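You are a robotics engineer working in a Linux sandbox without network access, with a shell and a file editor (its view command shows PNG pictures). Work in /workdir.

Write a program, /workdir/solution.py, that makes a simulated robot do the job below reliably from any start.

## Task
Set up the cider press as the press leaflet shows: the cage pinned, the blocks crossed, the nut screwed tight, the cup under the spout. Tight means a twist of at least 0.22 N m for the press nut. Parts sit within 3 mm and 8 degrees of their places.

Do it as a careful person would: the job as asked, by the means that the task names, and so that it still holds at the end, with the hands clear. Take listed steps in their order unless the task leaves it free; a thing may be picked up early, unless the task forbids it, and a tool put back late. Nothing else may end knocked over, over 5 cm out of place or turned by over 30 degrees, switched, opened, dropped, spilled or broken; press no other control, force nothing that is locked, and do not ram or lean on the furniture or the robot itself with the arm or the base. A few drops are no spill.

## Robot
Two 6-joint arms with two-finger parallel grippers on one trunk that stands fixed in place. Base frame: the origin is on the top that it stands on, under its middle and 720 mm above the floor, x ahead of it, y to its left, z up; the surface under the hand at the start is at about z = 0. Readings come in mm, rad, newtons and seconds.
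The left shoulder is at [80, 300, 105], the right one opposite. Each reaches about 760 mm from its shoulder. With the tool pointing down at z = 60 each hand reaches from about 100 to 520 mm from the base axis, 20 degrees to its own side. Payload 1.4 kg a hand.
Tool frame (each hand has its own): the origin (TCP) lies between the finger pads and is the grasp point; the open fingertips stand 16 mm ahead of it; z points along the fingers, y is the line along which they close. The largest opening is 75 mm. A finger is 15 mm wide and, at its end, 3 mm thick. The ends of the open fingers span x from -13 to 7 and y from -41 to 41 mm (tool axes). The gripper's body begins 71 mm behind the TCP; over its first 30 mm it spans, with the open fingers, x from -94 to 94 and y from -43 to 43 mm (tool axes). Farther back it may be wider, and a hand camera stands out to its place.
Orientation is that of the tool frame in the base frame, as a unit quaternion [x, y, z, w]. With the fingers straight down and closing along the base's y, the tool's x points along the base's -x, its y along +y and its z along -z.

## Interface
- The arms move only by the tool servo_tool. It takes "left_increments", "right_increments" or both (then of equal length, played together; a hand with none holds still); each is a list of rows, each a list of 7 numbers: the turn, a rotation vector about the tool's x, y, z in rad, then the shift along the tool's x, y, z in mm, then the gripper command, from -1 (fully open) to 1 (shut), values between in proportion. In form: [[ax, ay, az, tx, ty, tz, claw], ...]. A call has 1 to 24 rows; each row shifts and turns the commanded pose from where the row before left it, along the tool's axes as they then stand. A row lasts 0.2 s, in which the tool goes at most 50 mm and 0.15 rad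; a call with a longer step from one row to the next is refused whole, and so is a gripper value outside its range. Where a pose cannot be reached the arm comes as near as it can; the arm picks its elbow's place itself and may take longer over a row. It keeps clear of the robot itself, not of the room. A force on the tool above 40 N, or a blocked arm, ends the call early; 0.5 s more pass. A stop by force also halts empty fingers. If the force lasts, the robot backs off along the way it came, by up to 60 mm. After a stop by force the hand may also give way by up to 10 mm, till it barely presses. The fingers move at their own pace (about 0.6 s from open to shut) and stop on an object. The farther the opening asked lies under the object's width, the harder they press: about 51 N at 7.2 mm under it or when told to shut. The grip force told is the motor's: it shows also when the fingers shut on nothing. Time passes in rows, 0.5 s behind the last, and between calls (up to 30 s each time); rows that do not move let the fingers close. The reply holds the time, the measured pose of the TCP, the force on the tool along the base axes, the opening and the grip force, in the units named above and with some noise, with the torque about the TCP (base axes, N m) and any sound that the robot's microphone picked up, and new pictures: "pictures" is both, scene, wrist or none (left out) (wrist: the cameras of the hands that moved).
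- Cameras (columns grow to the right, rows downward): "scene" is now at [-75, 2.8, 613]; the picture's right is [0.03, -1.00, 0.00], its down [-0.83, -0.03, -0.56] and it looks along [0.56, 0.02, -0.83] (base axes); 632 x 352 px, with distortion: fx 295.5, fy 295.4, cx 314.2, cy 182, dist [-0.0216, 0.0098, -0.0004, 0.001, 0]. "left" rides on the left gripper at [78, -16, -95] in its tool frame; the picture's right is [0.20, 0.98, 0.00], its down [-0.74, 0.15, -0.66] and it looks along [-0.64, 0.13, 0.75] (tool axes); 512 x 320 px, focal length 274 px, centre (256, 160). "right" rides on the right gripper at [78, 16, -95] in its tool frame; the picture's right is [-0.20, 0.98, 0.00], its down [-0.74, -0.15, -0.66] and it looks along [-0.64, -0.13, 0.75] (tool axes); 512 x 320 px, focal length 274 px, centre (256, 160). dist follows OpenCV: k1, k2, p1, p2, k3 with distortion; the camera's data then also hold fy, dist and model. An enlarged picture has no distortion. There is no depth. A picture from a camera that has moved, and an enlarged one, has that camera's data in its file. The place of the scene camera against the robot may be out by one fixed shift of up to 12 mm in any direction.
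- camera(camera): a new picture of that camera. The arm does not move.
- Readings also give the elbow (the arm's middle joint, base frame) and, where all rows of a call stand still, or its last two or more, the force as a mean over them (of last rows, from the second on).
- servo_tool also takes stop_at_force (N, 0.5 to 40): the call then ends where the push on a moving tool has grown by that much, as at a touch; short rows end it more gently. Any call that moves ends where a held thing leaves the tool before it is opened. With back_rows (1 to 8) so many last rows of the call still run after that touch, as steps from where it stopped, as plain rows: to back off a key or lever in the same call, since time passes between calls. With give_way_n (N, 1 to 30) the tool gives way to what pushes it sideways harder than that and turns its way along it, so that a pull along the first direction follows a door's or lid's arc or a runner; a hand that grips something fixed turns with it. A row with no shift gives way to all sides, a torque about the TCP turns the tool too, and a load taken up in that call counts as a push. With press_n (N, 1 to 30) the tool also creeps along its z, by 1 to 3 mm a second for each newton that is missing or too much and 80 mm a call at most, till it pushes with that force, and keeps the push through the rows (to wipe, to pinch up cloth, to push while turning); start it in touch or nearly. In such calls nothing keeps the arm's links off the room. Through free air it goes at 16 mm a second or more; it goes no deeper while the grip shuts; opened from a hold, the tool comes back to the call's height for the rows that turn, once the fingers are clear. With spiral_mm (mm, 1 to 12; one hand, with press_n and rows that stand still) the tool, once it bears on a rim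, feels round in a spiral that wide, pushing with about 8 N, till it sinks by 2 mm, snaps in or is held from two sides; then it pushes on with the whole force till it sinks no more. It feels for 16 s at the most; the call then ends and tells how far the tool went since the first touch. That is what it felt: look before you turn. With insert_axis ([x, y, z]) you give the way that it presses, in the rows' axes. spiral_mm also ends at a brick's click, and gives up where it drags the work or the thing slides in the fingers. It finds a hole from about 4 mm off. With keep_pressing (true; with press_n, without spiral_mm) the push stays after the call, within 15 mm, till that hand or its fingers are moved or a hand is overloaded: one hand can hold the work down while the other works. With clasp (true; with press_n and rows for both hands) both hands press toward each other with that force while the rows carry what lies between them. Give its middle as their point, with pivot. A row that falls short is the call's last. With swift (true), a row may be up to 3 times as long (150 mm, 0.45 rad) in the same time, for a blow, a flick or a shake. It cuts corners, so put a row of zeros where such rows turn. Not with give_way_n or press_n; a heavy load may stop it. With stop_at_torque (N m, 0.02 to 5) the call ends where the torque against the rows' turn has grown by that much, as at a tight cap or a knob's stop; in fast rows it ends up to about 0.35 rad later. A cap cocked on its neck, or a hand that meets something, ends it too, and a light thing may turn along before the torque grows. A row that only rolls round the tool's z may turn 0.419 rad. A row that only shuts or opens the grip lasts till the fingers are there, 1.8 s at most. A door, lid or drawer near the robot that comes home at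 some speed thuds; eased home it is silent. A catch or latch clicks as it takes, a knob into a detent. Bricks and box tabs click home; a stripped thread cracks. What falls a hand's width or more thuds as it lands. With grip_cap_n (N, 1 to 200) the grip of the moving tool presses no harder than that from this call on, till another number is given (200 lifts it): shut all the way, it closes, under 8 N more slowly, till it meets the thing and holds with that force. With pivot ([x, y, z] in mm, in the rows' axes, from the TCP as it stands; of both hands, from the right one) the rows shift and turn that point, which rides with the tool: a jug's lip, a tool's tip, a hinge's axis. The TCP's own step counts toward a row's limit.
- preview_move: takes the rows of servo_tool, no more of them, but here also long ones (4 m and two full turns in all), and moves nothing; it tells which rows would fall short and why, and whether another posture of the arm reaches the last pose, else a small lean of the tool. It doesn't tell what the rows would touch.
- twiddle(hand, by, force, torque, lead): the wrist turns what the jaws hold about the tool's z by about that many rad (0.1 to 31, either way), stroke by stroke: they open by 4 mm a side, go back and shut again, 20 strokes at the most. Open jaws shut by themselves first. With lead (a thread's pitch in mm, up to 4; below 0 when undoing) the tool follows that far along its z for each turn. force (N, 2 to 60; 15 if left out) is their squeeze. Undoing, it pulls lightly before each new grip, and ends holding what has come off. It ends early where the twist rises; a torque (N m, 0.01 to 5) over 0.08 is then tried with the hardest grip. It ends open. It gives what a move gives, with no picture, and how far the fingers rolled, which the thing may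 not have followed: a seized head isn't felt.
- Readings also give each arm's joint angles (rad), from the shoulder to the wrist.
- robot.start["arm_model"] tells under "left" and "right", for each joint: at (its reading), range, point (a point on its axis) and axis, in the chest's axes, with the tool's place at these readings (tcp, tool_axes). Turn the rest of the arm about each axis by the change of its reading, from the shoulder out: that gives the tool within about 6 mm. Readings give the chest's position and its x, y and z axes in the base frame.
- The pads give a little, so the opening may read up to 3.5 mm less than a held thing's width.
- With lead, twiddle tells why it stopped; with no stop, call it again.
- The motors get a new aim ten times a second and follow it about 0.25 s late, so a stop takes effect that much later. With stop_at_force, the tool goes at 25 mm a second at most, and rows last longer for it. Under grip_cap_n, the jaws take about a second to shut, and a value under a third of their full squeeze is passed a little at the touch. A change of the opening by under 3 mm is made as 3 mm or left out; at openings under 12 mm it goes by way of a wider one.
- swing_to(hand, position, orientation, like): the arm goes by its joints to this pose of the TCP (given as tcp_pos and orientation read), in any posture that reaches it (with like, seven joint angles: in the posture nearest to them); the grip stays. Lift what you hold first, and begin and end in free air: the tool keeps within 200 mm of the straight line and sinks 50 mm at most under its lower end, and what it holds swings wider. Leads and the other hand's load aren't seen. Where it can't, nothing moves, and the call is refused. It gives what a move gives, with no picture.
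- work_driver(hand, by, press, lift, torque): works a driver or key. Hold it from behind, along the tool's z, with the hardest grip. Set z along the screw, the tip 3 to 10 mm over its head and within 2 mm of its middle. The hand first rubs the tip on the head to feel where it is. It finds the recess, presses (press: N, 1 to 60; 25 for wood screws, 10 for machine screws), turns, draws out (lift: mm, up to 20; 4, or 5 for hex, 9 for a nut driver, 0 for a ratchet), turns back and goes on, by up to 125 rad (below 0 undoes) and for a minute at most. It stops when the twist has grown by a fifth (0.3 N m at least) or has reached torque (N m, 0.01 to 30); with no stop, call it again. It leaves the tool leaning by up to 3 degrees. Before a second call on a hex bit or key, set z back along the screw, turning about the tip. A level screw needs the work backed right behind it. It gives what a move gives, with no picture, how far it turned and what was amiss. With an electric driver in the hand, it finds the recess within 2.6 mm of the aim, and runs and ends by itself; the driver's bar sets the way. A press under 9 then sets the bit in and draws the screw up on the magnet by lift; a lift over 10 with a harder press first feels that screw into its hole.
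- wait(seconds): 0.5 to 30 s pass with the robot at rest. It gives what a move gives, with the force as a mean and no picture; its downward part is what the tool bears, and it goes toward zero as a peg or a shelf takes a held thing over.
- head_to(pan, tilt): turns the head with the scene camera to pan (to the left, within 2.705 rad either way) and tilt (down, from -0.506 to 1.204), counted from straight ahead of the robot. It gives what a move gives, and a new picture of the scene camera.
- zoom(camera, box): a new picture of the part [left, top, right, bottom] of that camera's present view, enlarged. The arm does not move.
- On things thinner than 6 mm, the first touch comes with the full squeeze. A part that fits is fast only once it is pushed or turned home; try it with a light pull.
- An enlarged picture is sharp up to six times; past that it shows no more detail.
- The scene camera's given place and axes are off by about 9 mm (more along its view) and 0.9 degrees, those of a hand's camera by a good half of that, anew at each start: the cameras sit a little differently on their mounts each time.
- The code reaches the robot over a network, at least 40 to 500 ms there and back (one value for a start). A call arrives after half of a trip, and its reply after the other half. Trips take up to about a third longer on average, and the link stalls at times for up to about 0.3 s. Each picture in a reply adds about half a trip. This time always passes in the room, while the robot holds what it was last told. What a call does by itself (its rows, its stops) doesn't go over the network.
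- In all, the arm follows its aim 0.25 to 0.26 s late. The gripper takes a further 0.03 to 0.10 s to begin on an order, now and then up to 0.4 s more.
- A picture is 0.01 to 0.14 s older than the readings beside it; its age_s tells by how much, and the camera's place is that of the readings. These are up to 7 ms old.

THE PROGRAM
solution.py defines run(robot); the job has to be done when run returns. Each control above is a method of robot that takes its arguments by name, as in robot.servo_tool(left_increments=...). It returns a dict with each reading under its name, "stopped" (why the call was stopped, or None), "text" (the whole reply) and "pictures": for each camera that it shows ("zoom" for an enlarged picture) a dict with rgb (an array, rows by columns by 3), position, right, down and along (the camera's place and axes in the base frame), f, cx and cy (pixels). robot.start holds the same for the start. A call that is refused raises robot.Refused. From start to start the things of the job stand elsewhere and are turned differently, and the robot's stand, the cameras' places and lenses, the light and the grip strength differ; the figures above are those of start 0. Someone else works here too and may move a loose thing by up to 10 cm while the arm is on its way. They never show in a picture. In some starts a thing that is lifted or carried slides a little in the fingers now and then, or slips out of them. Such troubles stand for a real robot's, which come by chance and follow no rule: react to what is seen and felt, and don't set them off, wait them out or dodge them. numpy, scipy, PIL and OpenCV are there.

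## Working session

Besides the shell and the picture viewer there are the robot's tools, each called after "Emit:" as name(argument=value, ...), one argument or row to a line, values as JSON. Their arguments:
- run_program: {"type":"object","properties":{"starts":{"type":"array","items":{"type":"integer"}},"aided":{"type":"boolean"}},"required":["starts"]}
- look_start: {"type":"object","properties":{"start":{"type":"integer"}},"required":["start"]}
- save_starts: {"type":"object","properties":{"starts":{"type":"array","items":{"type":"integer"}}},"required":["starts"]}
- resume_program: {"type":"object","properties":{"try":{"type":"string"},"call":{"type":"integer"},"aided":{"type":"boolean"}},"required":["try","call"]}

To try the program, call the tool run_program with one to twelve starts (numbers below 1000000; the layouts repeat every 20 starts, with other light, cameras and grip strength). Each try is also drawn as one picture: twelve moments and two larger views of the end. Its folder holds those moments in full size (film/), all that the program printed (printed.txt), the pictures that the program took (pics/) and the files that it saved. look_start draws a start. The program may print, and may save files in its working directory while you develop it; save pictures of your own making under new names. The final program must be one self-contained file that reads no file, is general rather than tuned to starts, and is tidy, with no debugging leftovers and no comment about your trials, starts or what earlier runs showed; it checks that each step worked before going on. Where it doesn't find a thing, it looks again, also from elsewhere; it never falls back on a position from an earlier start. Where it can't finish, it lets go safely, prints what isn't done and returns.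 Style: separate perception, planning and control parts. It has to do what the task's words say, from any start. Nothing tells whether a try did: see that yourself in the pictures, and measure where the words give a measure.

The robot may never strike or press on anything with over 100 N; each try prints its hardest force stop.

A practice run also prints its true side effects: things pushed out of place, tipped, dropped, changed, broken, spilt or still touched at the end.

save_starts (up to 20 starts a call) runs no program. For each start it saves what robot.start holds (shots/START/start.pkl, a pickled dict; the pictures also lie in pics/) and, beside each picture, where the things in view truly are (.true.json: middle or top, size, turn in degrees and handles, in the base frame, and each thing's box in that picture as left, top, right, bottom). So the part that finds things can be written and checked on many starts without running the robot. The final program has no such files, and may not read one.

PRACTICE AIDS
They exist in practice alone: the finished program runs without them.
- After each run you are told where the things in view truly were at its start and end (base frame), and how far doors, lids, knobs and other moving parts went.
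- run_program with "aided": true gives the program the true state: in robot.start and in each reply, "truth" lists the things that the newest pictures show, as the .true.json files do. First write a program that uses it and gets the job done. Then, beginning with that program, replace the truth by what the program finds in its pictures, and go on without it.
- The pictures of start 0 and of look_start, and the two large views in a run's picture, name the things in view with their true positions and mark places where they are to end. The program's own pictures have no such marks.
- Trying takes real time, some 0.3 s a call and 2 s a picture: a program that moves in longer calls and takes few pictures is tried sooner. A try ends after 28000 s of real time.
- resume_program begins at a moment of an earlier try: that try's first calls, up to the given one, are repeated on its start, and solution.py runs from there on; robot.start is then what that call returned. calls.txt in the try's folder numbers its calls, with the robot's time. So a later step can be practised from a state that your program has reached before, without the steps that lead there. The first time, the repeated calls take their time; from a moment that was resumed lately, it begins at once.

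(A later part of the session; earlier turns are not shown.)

View /workdir/tmp/a.png

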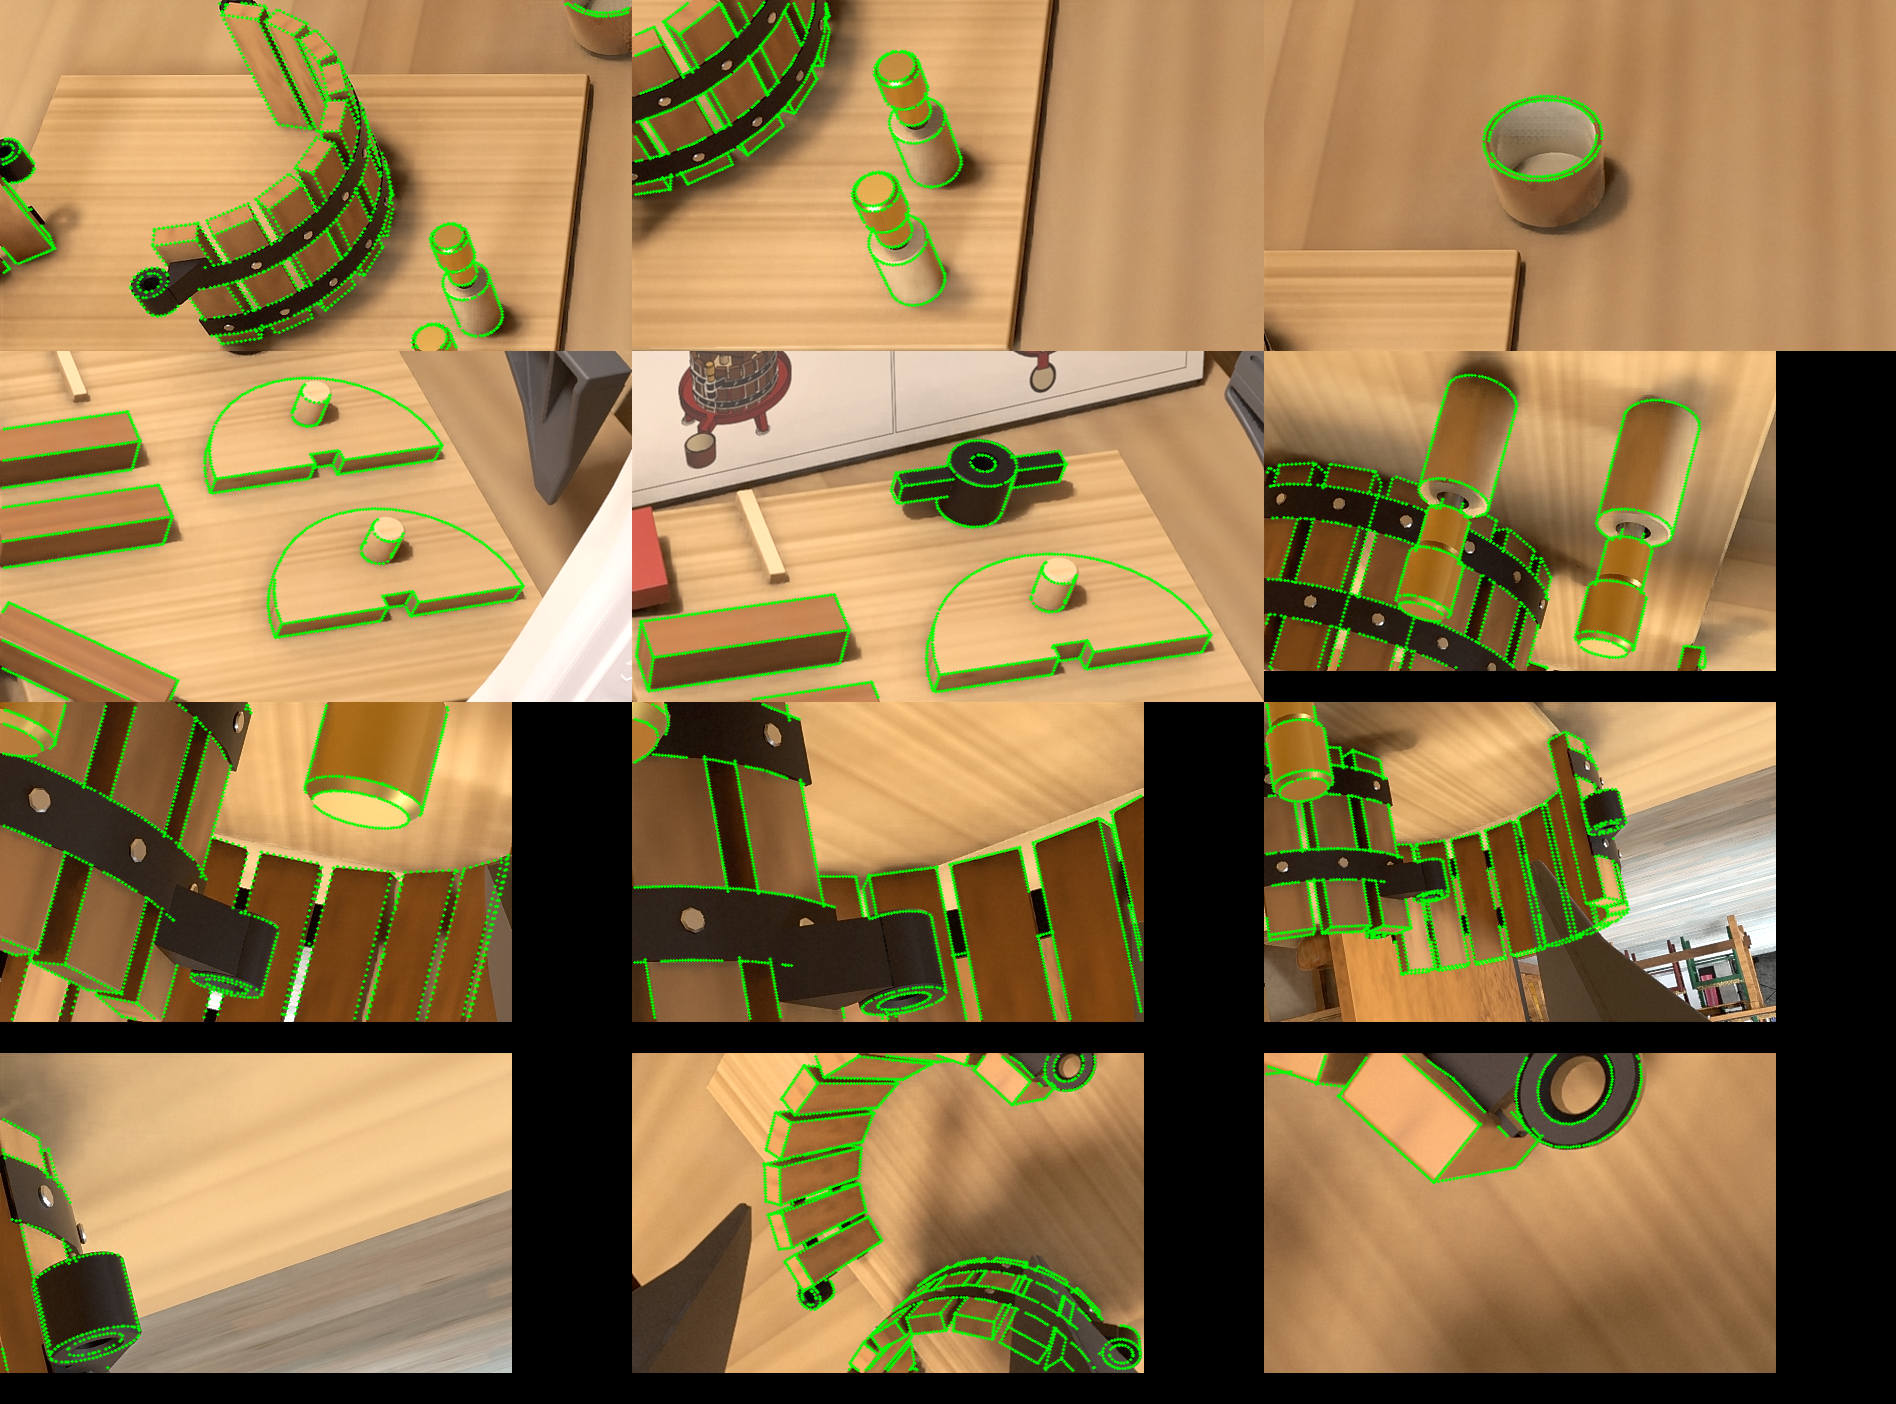

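```bash
cd /workdir; ls; wc -l src/* dev/*; cat src/a_geometry.py
```

```text
dev
pics
runs
shots
solution.py
src
start0
tmp
  163 src/a_geometry.py
   84 src/b_shapes.py
  235 src/c_vision.py
   14 dev/common.py
  169 dev/dims.py
   67 dev/explore.py
    2 dev/ident.py
   66 dev/kin.py
   14 dev/mont.py
  814 total
"""Sets up the cider press as its leaflet shows.

The file has these parts: geometry, shapes, perception, planning, control and the job itself.
Lengths are in mm and angles in rad. A pose is a 4 x 4 matrix; a twist is (shift, turn).
"""
import itertools
import math

import cv2
import numpy as np
from scipy.spatial import ConvexHull
from scipy.spatial.transform import Rotation

# ======================================================================================
# Geometry and arm kinematics
# ======================================================================================

SIDE = {"left": 1, "right": -1}
JOINT_LOW = np.array([-2.583, -1.535, 0.035, -1.535, 0.035, -2.059])
JOINT_HIGH = np.array([3.019, 2.059, 3.054, 1.535, 3.106, 2.059])
UPPER_ARM, FOREARM, FOREARM_BEND, WRIST = 264.0, 252.24, 0.2402, 74.0
TCP_FROM_WRIST = np.array([44.0, 0.0, 166.2])
UP = np.array([0.0, 0.0, 1.0])


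def rot(vector):
    return cv2.Rodrigues(np.array(vector, float))[0]


def rotvec(R):
    return Rotation.from_matrix(R).as_rotvec()


def rx(a):
    c, s = math.cos(a), math.sin(a)
    return np.array([[1, 0, 0], [0, c, -s], [0, s, c]])


def ry(a):
    c, s = math.cos(a), math.sin(a)
    return np.array([[c, 0, s], [0, 1, 0], [-s, 0, c]])


def rz(a):
    c, s = math.cos(a), math.sin(a)
    return np.array([[c, -s, 0], [s, c, 0], [0, 0, 1]])


def pose(p=(0, 0, 0), R=None):
    T = np.eye(4)
    T[:3, 3] = p
    if R is not None:
        T[:3, :3] = R
    return T


def inv(T):
    return pose(-T[:3, :3].T @ T[:3, 3], T[:3, :3].T)


def apply(T, points):
    return np.asarray(points, float) @ T[:3, :3].T + T[:3, 3]


def unit(v):
    v = np.asarray(v, float)
    return v / (np.linalg.norm(v, axis=-1, keepdims=True) + 1e-12)


def norm(v):
    return float(np.linalg.norm(v))


def skew(v):
    return np.array([[0, -v[2], v[1]], [v[2], 0, -v[0]], [-v[1], v[0], 0]])


def wrap(a):
    return (a + np.pi) % (2 * np.pi) - np.pi


def moved(T, twist):
    """The pose after a twist in its own axes."""
    return T @ pose(twist[:3], rot(twist[3:]))


def twist_between(A, B):
    D = inv(A) @ B
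    return np.concatenate([D[:3, 3], rotvec(D[:3, :3])])


def shifted(T, shift):
    """The pose after a shift along the base axes."""
    return pose(T[:3, 3] + shift, T[:3, :3])


def adjoint(T):
    """Takes a twist in the axes of T to one about the origin of T's parent frame."""
    A = np.zeros((6, 6))
    A[:3, :3] = A[3:, 3:] = T[:3, :3]
    A[:3, 3:] = skew(T[:3, 3]) @ T[:3, :3]
    return A


def heading(T):
    return math.atan2(T[1, 0], T[0, 0])


def tilt(T):
    return math.acos(np.clip(T[2, 2], -1, 1))


def tool_pose(p, yaw=0.0, lean=0.0):
    """Fingers down, leaning by `lean` toward the heading `yaw`; the camera is on the near side."""
    return pose(p, rz(yaw) @ ry(np.pi - lean))


def link_frames(hand, q):
    """The frames of the six joints and of the tool."""
    s = SIDE[hand]
    frames = [pose([60, 300 * s, 105], rz(-s * q[0]))]
    for p, R in (([20, 0, 0], ry(q[1])), ([0, 0, UPPER_ARM], ry(q[2])), ([-60, 0, 245], ry(q[3])),
                 ([0, 0, WRIST], rx(-s * (q[4] - np.pi / 2))), ([0, 0, 0], rz(-s * q[5])), (TCP_FROM_WRIST, None)):
        frames.append(frames[-1] @ pose(p, R))
    return frames


def joint_twists(hand, frames):
    """6 x 6: the twist about the base origin that each joint gives per rad."""
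    s = SIDE[hand]
    axes = np.array([F[:3, k] * sign for F, k, sign in zip(frames, (2, 1, 1, 1, 0, 2), (-s, 1, 1, 1, -s, -s))])
    return np.vstack([np.cross([F[:3, 3] for F in frames[:6]], axes).T, axes.T])


def forward(hand, q):
    return link_frames(hand, q)[-1]


def inverse(hand, T):
    """The joint angles (elbow up) for a tool pose, or None beyond the arm's length."""
    s = SIDE[hand]
    wrist = T[:3, 3] - T[:3, :3] @ TCP_FROM_WRIST - [60, 300 * s, 105]
    swing = math.atan2(wrist[1], wrist[0])
    R = rz(-swing) @ T[:3, :3]
    pitch = math.atan2(R[0, 2], R[2, 2])
    pitch += 2 * np.pi * (pitch < -1)
    out = math.hypot(wrist[0], wrist[1]) - 20 - WRIST * math.sin(pitch)
    high = wrist[2] - WRIST * math.cos(pitch)
    cosine = (out ** 2 + high ** 2 - UPPER_ARM ** 2 - FOREARM ** 2) / (2 * UPPER_ARM * FOREARM)
    if abs(cosine) > 1:
        return None
    bend = math.acos(cosine)
    shoulder = math.atan2(out, high) - math.atan2(FOREARM * math.sin(bend), UPPER_ARM + FOREARM * cosine)
    elbow = bend + FOREARM_BEND
    return np.array([-s * swing, shoulder, elbow, pitch - shoulder - elbow,
                     np.pi / 2 + s * math.asin(max(-1, min(1, R[1, 2]))), -s * math.atan2(R[1, 0], R[1, 1])])


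def joint_room(q):
    """How far a posture is from the joints' ends and from the stretched arm."""
    if q is None:
        return -1.0
    return min((q - JOINT_LOW).min(), (JOINT_HIGH - q).min(), q[2] - FOREARM_BEND - 0.25)
```

```bash
cd /workdir; cat src/b_shapes.py src/c_vision.py
```

```text
# ======================================================================================
# Shapes: the edges that a camera sees of a thing, and the convex solids that it fills
# ======================================================================================

PLAIN, DARK, RED = 0, 1, 2  # how a face differs from what lies behind its outline


class Shape:
    def __init__(self):
        self.rows, self.corners = [], []

    def edge(self, a, b, n1, n2, weight=1.0, look=PLAIN, smooth=False):
        """An edge between faces with these normals. A smooth one shows only as an outline."""
        self.rows.append([*a, *b, *unit(n1), *unit(n2), weight, look, smooth])

    def solid(self, corners):
        self.corners.append(np.array(corners, float))

    def prism(self, outline, z0, z1, at=np.eye(4), weights=(0.3, 1, 1), look=PLAIN, bevel=0.0, solid=True, skip=()):
        """An anticlockwise outline drawn up from z0 to z1; weights are for foot, upright and top edges."""
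        P = np.array([[x, y, 0.0] for x, y in outline])
        sides = unit(np.cross(np.roll(P, -1, 0) - P, UP))

        def add(a, b, n1, n2, weight, smooth=False):
            inward = -bevel * (n1 + n2) * (not smooth)
            if weight:
                self.edge(*apply(at, [a + inward, b + inward]), at[:3, :3] @ n1, at[:3, :3] @ n2, weight, look, smooth)

        for i in set(range(len(P))) - set(skip):
            a, b = P[i], P[(i + 1) % len(P)]
            add(a + z0 * UP, b + z0 * UP, sides[i], -UP, weights[0])
            add(a + z0 * UP, a + z1 * UP, sides[i - 1], sides[i], weights[1], sides[i - 1] @ sides[i] > 0.9)
            add(a + z1 * UP, b + z1 * UP, sides[i], UP, weights[2])
        if solid:
            self.solid(apply(at, np.vstack([P + z0 * UP, P + z1 * UP])))

    def box(self, x0, x1, y0, y1, z0, z1, **style):
        self.prism([(x0, y0), (x1, y0), (x1, y1), (x0, y1)], z0, z1, **style)

    def lathe(self, profile, at=(0, 0), look=PLAIN, arc=(0, 2 * np.pi), steps=32, outline=1.0, solid=True):
        """A turned body. The profile (radius, z, weight of that rim) runs out, up and in again."""
        P = np.array(profile, float)
        angles = np.linspace(*arc, steps + 1)
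        along = np.diff(P[:, :2], axis=0)
        normals = unit(np.stack([along[:, 1], -along[:, 0]], 1))
        half = (angles[1] - angles[0]) / 2

        def turned(r, z, a):
            return np.array([r * math.cos(a), r * math.sin(a), z])

        centre = np.array([*at, 0.0])
        for a, b in zip(angles, angles[1:]):
            for i, (r, z, weight) in enumerate(P):
                if 0 < i < len(P) - 1 and weight:
                    mean = r * (1 + half ** 2 / 3)
                    self.edge(centre + turned(mean, z, a), centre + turned(mean, z, b),
                              turned(*normals[i - 1], a + half), turned(*normals[i], a + half), weight, look)
                if i < len(P) - 1 and outline and normals[i, 0] > 0.6 and abs(along[i, 1]) > 3.5:
                    self.edge(centre + turned(r, z, a), centre + turned(*P[i + 1, :2], a),
                              turned(*normals[i], a - half), turned(*normals[i], a + half), outline, look, True)
        if solid:
            self.cylinder(P[:, 0].max(), P[:, 1].min(), P[:, 1].max(), at)

    def cylinder(self, r, z0, z1, at=(0, 0), r1=None):
        """A solid without edges."""
        sides = 20 if r > 40 else 12
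        self.solid([[at[0] + radius * math.cos(a), at[1] + radius * math.sin(a), z]
                    for a in np.arange(sides) * 2 * np.pi / sides for radius, z in ((r, z0), (r1 or r, z1))])

    def finish(self):
        rows = np.array(self.rows, float).reshape(-1, 15)
        self.a, self.b, self.n1, self.n2 = (rows[:, i:i + 3] for i in (0, 3, 6, 9))
        self.weight, self.look, self.smooth = rows[:, 12], rows[:, 13].astype(int), rows[:, 14] > 0
        planes = [np.unique(ConvexHull(c).equations.round(4), axis=0) for c in self.corners]
        self.planes = np.array([np.vstack([p, np.tile(p[:1], (24, 1))])[:24] for p in planes])
        self.centres = np.array([(c.min(0) + c.max(0)) / 2 for c in self.corners])
        self.radii = np.array([np.linalg.norm(c - m, axis=1).max() for c, m in zip(self.corners, self.centres)])
        every = np.vstack(self.corners)
        self.hull = every[ConvexHull(every).vertices]
        self.centre = (every.min(0) + every.max(0)) / 2
        self.radius = np.linalg.norm(every - self.centre, axis=1).max()
        return self


# ======================================================================================
# Perception: edges of shapes in pictures
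# ======================================================================================

class Picture:
    """A picture without distortion, as smoothed channels of brightness, redness and yellowness."""

    def __init__(self, data, camera):
        self.camera, self.rgb = camera, np.asarray(data["rgb"])
        self.f, self.middle = float(data["f"]), np.array([data["cx"], data["cy"]], float) - 0.5
        self.height, self.width = self.rgb.shape[:2]
        u, _, v = np.linalg.svd(np.array([data["right"], data["down"], data["along"]], float).T)
        self.told = pose(data["position"], u @ v)
        logs = np.log(cv2.GaussianBlur(self.rgb.astype(np.float32), (0, 0), 0.7) + 25)
        self.channels = cv2.transform(logs, np.array([[0.35, 0.45, 0.2], [1.5, -1.5, 0], [0, 1, -1]], np.float32))

    def project(self, eye, points):
        local = (np.asarray(points, float) - eye[:3, 3]) @ eye[:3, :3]
        depth = np.maximum(local[..., 2], 1.0)
        return local[..., :2] / depth[..., None] * self.f + self.middle, depth

    def rays(self, eye, pixels):
        flat = (np.asarray(pixels, float) - self.middle) / self.f
        return np.concatenate([flat, np.ones(flat.shape[:-1] + (1,))], -1) @ eye[:3, :3].T

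    def holds(self, pixels, border=2):
        return ((pixels > border) & (pixels < [self.width - 1 - border, self.height - 1 - border])).all(-1)

    def steps_across(self, pixels, normals, looks, reach):
        """Edge strength (0 to 1) at each whole pixel of offset along the normals, and the exact offsets."""
        across = np.arange(-reach - 3, reach + 4)
        tangents = normals[:, ::-1] * [1, -1]
        strip = 0
        for side in (-1.5, 0, 1.5):
            at = (pixels + side * tangents)[:, None] + across[None, :, None] * normals[:, None]
            strip = strip + cv2.remap(self.channels, at.astype(np.float32), None, cv2.INTER_LINEAR,
                                      borderMode=cv2.BORDER_REPLICATE) / 3
        step = strip[:, 2:] - strip[:, :-2]
        size = np.sqrt((step ** 2).sum(-1))
        wrong = ((looks == DARK)[:, None] & (step[..., 0] < 0)) | ((looks == RED)[:, None] & (step[..., 1] > 0))
        size = np.where(wrong, 0.2 * size, size)
        before, here, after = size[:, 1:-3], size[:, 2:-2], size[:, 3:-1]
        sharp = np.maximum(here - 0.25 * (size[:, :-4] + size[:, 4:]), 0) ** 2
        strength = np.where((here >= before) & (here > after), sharp / (sharp + 0.045 ** 2), 0) * (0.75 + 0.25 * here / (here + 0.3))
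        return strength, across[3:-3] + 0.5 * (before - after) / np.minimum(before - 2 * here + after, -1e-6).clip(max=-1e-6)


def hidden(points, eye_at, shape, T, margin):
    """Which points a shape at pose T hides from the eye; its solids are grown by the margin."""
    back = inv(T)
    origin, ends = apply(back, eye_at), apply(back, points)
    rays = ends - origin
    share = np.clip((rays @ (shape.centres - origin).T) / (rays ** 2).sum(1)[:, None], 0, 1)
    miss = ((origin + share[..., None] * rays[:, None] - shape.centres) ** 2).sum(-1)
    ray, solid = np.nonzero(miss < (shape.radii + max(margin, 0)) ** 2)
    result = np.zeros(len(points), bool)
    if len(ray):
        height = (shape.planes[..., :3] @ origin + shape.planes[..., 3] - margin)[solid]
        rate = np.einsum("ifk,ik->if", shape.planes[solid, :, :3], rays[ray])
        cut = -height / np.where(abs(rate) < 1e-9, 1e-9, rate)
        enter = np.where(rate < 0, cut, 0).max(1)
        leave = np.where(rate >= 0, cut, 1).min(1)
        result[ray[np.maximum(enter, 0) < np.minimum(leave, 1)]] = True
    return result


class Samples:
    """Points along the edges of a shape that a picture should show."""

    def __init__(self, shape, T, picture, eye, blockers=(), most=260):
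        eye_local = apply(inv(T), eye[:3, 3])
        toward = unit(eye_local - (shape.a + shape.b) / 2)
        facing1, facing2 = (toward * shape.n1).sum(1), (toward * shape.n2).sum(1)
        outline = (facing1 > 0) != (facing2 > 0)
        shown = np.nonzero(outline | (~shape.smooth & (np.minimum(facing1, facing2) > 0.08)))[0]
        (a, depth_a), (b, depth_b) = (picture.project(eye, apply(T, p[shown])) for p in (shape.a, shape.b))
        ahead = np.minimum(depth_a, depth_b) > 15
        outside = ((np.maximum(a, b) < 0) | (np.minimum(a, b) > [picture.width, picture.height])).any(1)
        lengths = np.linalg.norm(b - a, axis=1) * (ahead & ~outside)
        ends = np.cumsum(lengths)
        total = ends[-1] if len(ends) else 0.0
        self.spacing = max(3.0, total / (1.6 * most))
        marks = np.arange(self.spacing / 2, total, self.spacing)
        k = np.searchsorted(ends, marks)
        share = 1 - (ends[k] - marks) / np.maximum(lengths[k], 1e-9)
        index = shown[k]
        local = shape.a[index] + share[:, None] * (shape.b - shape.a)[index]
        points = apply(T, local)
        pixels, depth = picture.project(eye, points)
        outward = (shape.n1 + shape.n2)[index]
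        keep = picture.holds(pixels)
        self.expected = keep.sum()
        for other, where, margin in [(shape, T, -0.6), *blockers]:
            if keep.any():
                keep[keep] = ~hidden(points[keep], eye[:3, 3], other, where, margin)
        normals = unit((b - a)[k][:, ::-1] * [1, -1])
        beyond = picture.project(eye, apply(T, local + 0.2 * outward))[0] - pixels
        normals *= np.where((beyond * normals).sum(1) < 0, -1, 1)[:, None]
        self.index, self.share, self.local, self.points = index[keep], share[keep], local[keep], points[keep]
        self.pixels, self.depth, self.normals = pixels[keep], depth[keep], normals[keep]
        self.look = np.where(outline[self.index], shape.look[self.index], PLAIN)
        self.weight = shape.weight[self.index] * np.where(outline[self.index], 1, 0.6)
        self.scale = picture.f / self.depth
        flat = (self.pixels - picture.middle) / picture.f
        pull = np.column_stack([self.normals, -(self.normals * flat).sum(1)]) * self.scale[:, None] @ eye[:3, :3].T
        self.jacobian = np.hstack([pull, np.cross(self.points, pull)])

    def __len__(self):
        return len(self.index)


def edge_maps(channels, spread, floor=0.05):
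    """Eight maps, one for each direction of the edge normal, of how near such an edge lies."""
    gx, gy = (cv2.Sobel(channels, cv2.CV_32F, *d, scale=0.25) for d in ((1, 0), (0, 1)))
    xx, yy, xy = (gx * gx).sum(-1), (gy * gy).sum(-1), (gx * gy).sum(-1)
    size, angle = np.sqrt(xx + yy), 0.5 * np.arctan2(2 * xy, xx - yy)
    sharp = np.maximum(size - cv2.GaussianBlur(size, (0, 0), 2.5), 0) ** 2
    strength = sharp / (sharp + (floor / 2) ** 2)
    sector = np.round(angle * 16 / np.pi).astype(np.int8) % 16
    kernel = cv2.getStructuringElement(cv2.MORPH_ELLIPSE, (2 * spread + 1,) * 2)
    maps = []
    for k in range(8):
        share = np.roll(np.array([1, 0.9, 0.35] + [0] * 11 + [0.35, 0.9], np.float32), 2 * k)
        near = cv2.GaussianBlur(cv2.dilate(strength * share[sector], kernel), (0, 0), 0.7 * spread)
        maps.append(near - 0.5 * cv2.blur(near, (10 * spread + 1,) * 2))
    return maps


def sectors(normals):
    return np.round(np.arctan2(normals[:, 1], normals[:, 0]) * 8 / np.pi).astype(int) % 8


def peaks(score, count, apart):
    """The best few maxima of a map as (value, column, row)."""
    score, found = score.copy(), []
    for _ in range(count):
        _, value, _, (x, y) = cv2.minMaxLoc(score)
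        found.append((value, x, y))
        cv2.circle(score, (x, y), apart, -9.0, -1)
    return found


def likely_shifts(picture, samples, shift_cov, slack):
    """Shifts in the picture that lay the samples on edges; `slack` is the misfit left after shifting."""
    shrink = float(np.clip(slack / 1.5, 1, 4))
    reach = int(min(3.2 * math.sqrt(np.linalg.eigvalsh(shift_cov)[1]), 260) / shrink) + 2
    spots = samples.pixels / shrink
    corner = np.floor(spots.min(0)) - reach
    size = (np.ceil(spots.max(0)) - corner).astype(int) + reach + 2
    source = picture.channels if shrink < 1.3 else cv2.GaussianBlur(picture.channels, (0, 0), 0.4 * shrink)
    patch = cv2.warpAffine(source, np.array([[shrink, 0, corner[0] * shrink], [0, shrink, corner[1] * shrink]]),
                           tuple(size), flags=cv2.WARP_INVERSE_MAP | cv2.INTER_LINEAR, borderMode=cv2.BORDER_REPLICATE)
    maps, span = edge_maps(patch, 1 if slack < 1.5 else 2), 2 * reach + 1
    score = np.zeros((span, span), np.float32)
    for (x, y), k, weight in zip(np.round(spots - corner).astype(int) - reach, sectors(samples.normals), samples.weight):
        score += weight * maps[k][y:y + span, x:x + span]
    shifts = np.stack(np.meshgrid(*[np.arange(-reach, reach + 1) * shrink] * 2), -1)
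    far = ((shifts @ np.linalg.inv(shift_cov)) * shifts).sum(-1)
    best = peaks((score / samples.weight.sum() - 0.004 * far).astype(np.float32), 3, 4)
    return [shifts[y, x] for value, x, y in best if value >= best[0][0] - 0.08]


class Fit:
    """Where a picture shows a shape. Twists are the shape's, against the eye, in the shape's own axes."""

    SCATTER = np.vstack([np.zeros(6), np.random.default_rng(0).normal(size=(39, 6))])

    def __init__(self, shape, T, picture, eye, cov, blockers=()):
        self.shape, self.prior, self.picture, self.eye, self.blockers = shape, T, picture, eye, blockers
        self.cov, self.stiffness = cov, np.linalg.inv(cov + 1e-10 * np.eye(6))
        self.pose, self.twist, self.match, self.seen, self.score = T, np.zeros(6), 0.0, 0.0, -1.0
        samples = Samples(shape, T, picture, eye, blockers)
        if len(samples) < 10:
            return
        tries = [self.refine(start, spread, 40) for start, spread in self.starts(samples)]
        tries = [t for t in tries if t]
        result = max(tries, key=lambda t: t["score"]) if tries else None
        for reach in (5, 3):
            result = result and self.refine(result["twist"], result["cov"] * 30, 8 if reach > 3 else 1, reach)
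        if result:
            self.__dict__.update(result)

    def starts(self, samples):
        J = samples.jacobian @ adjoint(self.prior)
        if np.sqrt(((J @ self.cov) * J).sum(1)).mean() < 3.5:
            return [(np.zeros(6), self.cov)]
        middle, step = samples.local.mean(0), np.diag([0.1] * 3 + [0.001] * 3)
        here = self.picture.project(self.eye, apply(self.prior, middle))[0]
        A = np.array([(self.picture.project(self.eye, apply(moved(self.prior, d), middle))[0] - here) / d.sum()
                      for d in step]).T
        shift_cov = A @ self.cov @ A.T + 4 * np.eye(2)
        gain = self.cov @ A.T @ np.linalg.inv(shift_cov)
        left = self.cov - gain @ A @ self.cov
        slack = math.sqrt(max(((J @ left) * J).sum(1).mean() - 3.5, 0.5))
        return [(gain @ shift, left) for shift in likely_shifts(self.picture, samples, shift_cov, slack)]

    def refine(self, start, spread, count, reach=None):
        """Draws `count` scattered guesses onto the nearest edges and keeps the best."""
        T = moved(self.prior, start)
        samples = Samples(self.shape, T, self.picture, self.eye, self.blockers)
        if len(samples) < 10:
            return None
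        J = samples.jacobian @ adjoint(T)
        values, vectors = np.linalg.eigh(spread)
        guesses = self.SCATTER[:count] @ (vectors * np.sqrt(values.clip(0))).T
        sigma = np.sqrt(((J @ spread) * J).sum(1).mean())
        reach = reach or int(np.clip(3 * sigma + 2, 4, 36))
        strength, offset = self.picture.steps_across(samples.pixels, samples.normals, samples.look, reach)
        order = np.argsort(-strength, axis=1)[:, :2 + reach // 5]
        strength, offset = (np.take_along_axis(v, order, 1).astype(np.float32) for v in (strength, offset))
        noise = np.hypot(0.45, 0.22 * samples.scale)
        trust = samples.weight * np.minimum(samples.spacing / samples.scale / 6, 1) / noise ** 2
        outer = (J[:, :, None] * J[:, None]).reshape(-1, 36)
        for widening in np.geomspace(max(reach / 6, 0.8), 0.3, 7 if count > 1 else 4):
            width = np.hypot(widening, 1.5 * noise).astype(np.float32)
            miss = (offset - (guesses @ J.T).astype(np.float32)[..., None]) / width[:, None]
            pull = strength ** 2 * np.exp(-0.5 * miss ** 2)
            total = pull.sum(-1)
            weight = trust * total / (total + 0.3)
            information = (weight @ outer).reshape(-1, 6, 6)
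            drive = (weight * (pull * offset).sum(-1) / (total + 1e-9)) @ J
            guesses = np.linalg.solve(information + self.stiffness, (drive - self.stiffness @ start)[..., None])[..., 0]
        miss = (offset - (guesses @ J.T)[..., None]) / (2 * noise[:, None])
        hit = (strength * np.exp(-0.5 * miss ** 2)).max(-1)
        match = hit @ samples.weight / samples.weight.sum()
        far = (((start + guesses) @ self.stiffness) * (start + guesses)).sum(1)
        score = match - 0.003 * far
        k = score.argmax()
        found = moved(T, guesses[k])
        return {"pose": found, "twist": twist_between(self.prior, found), "match": match[k], "score": score[k],
                "far": far[k], "information": information[k], "drive": drive[k] + information[k] @ start,
                "cov": np.linalg.inv(information[k] + self.stiffness), "samples": samples, "hit": hit[k],
                "seen": len(samples) / max(samples.expected, 1)}
```

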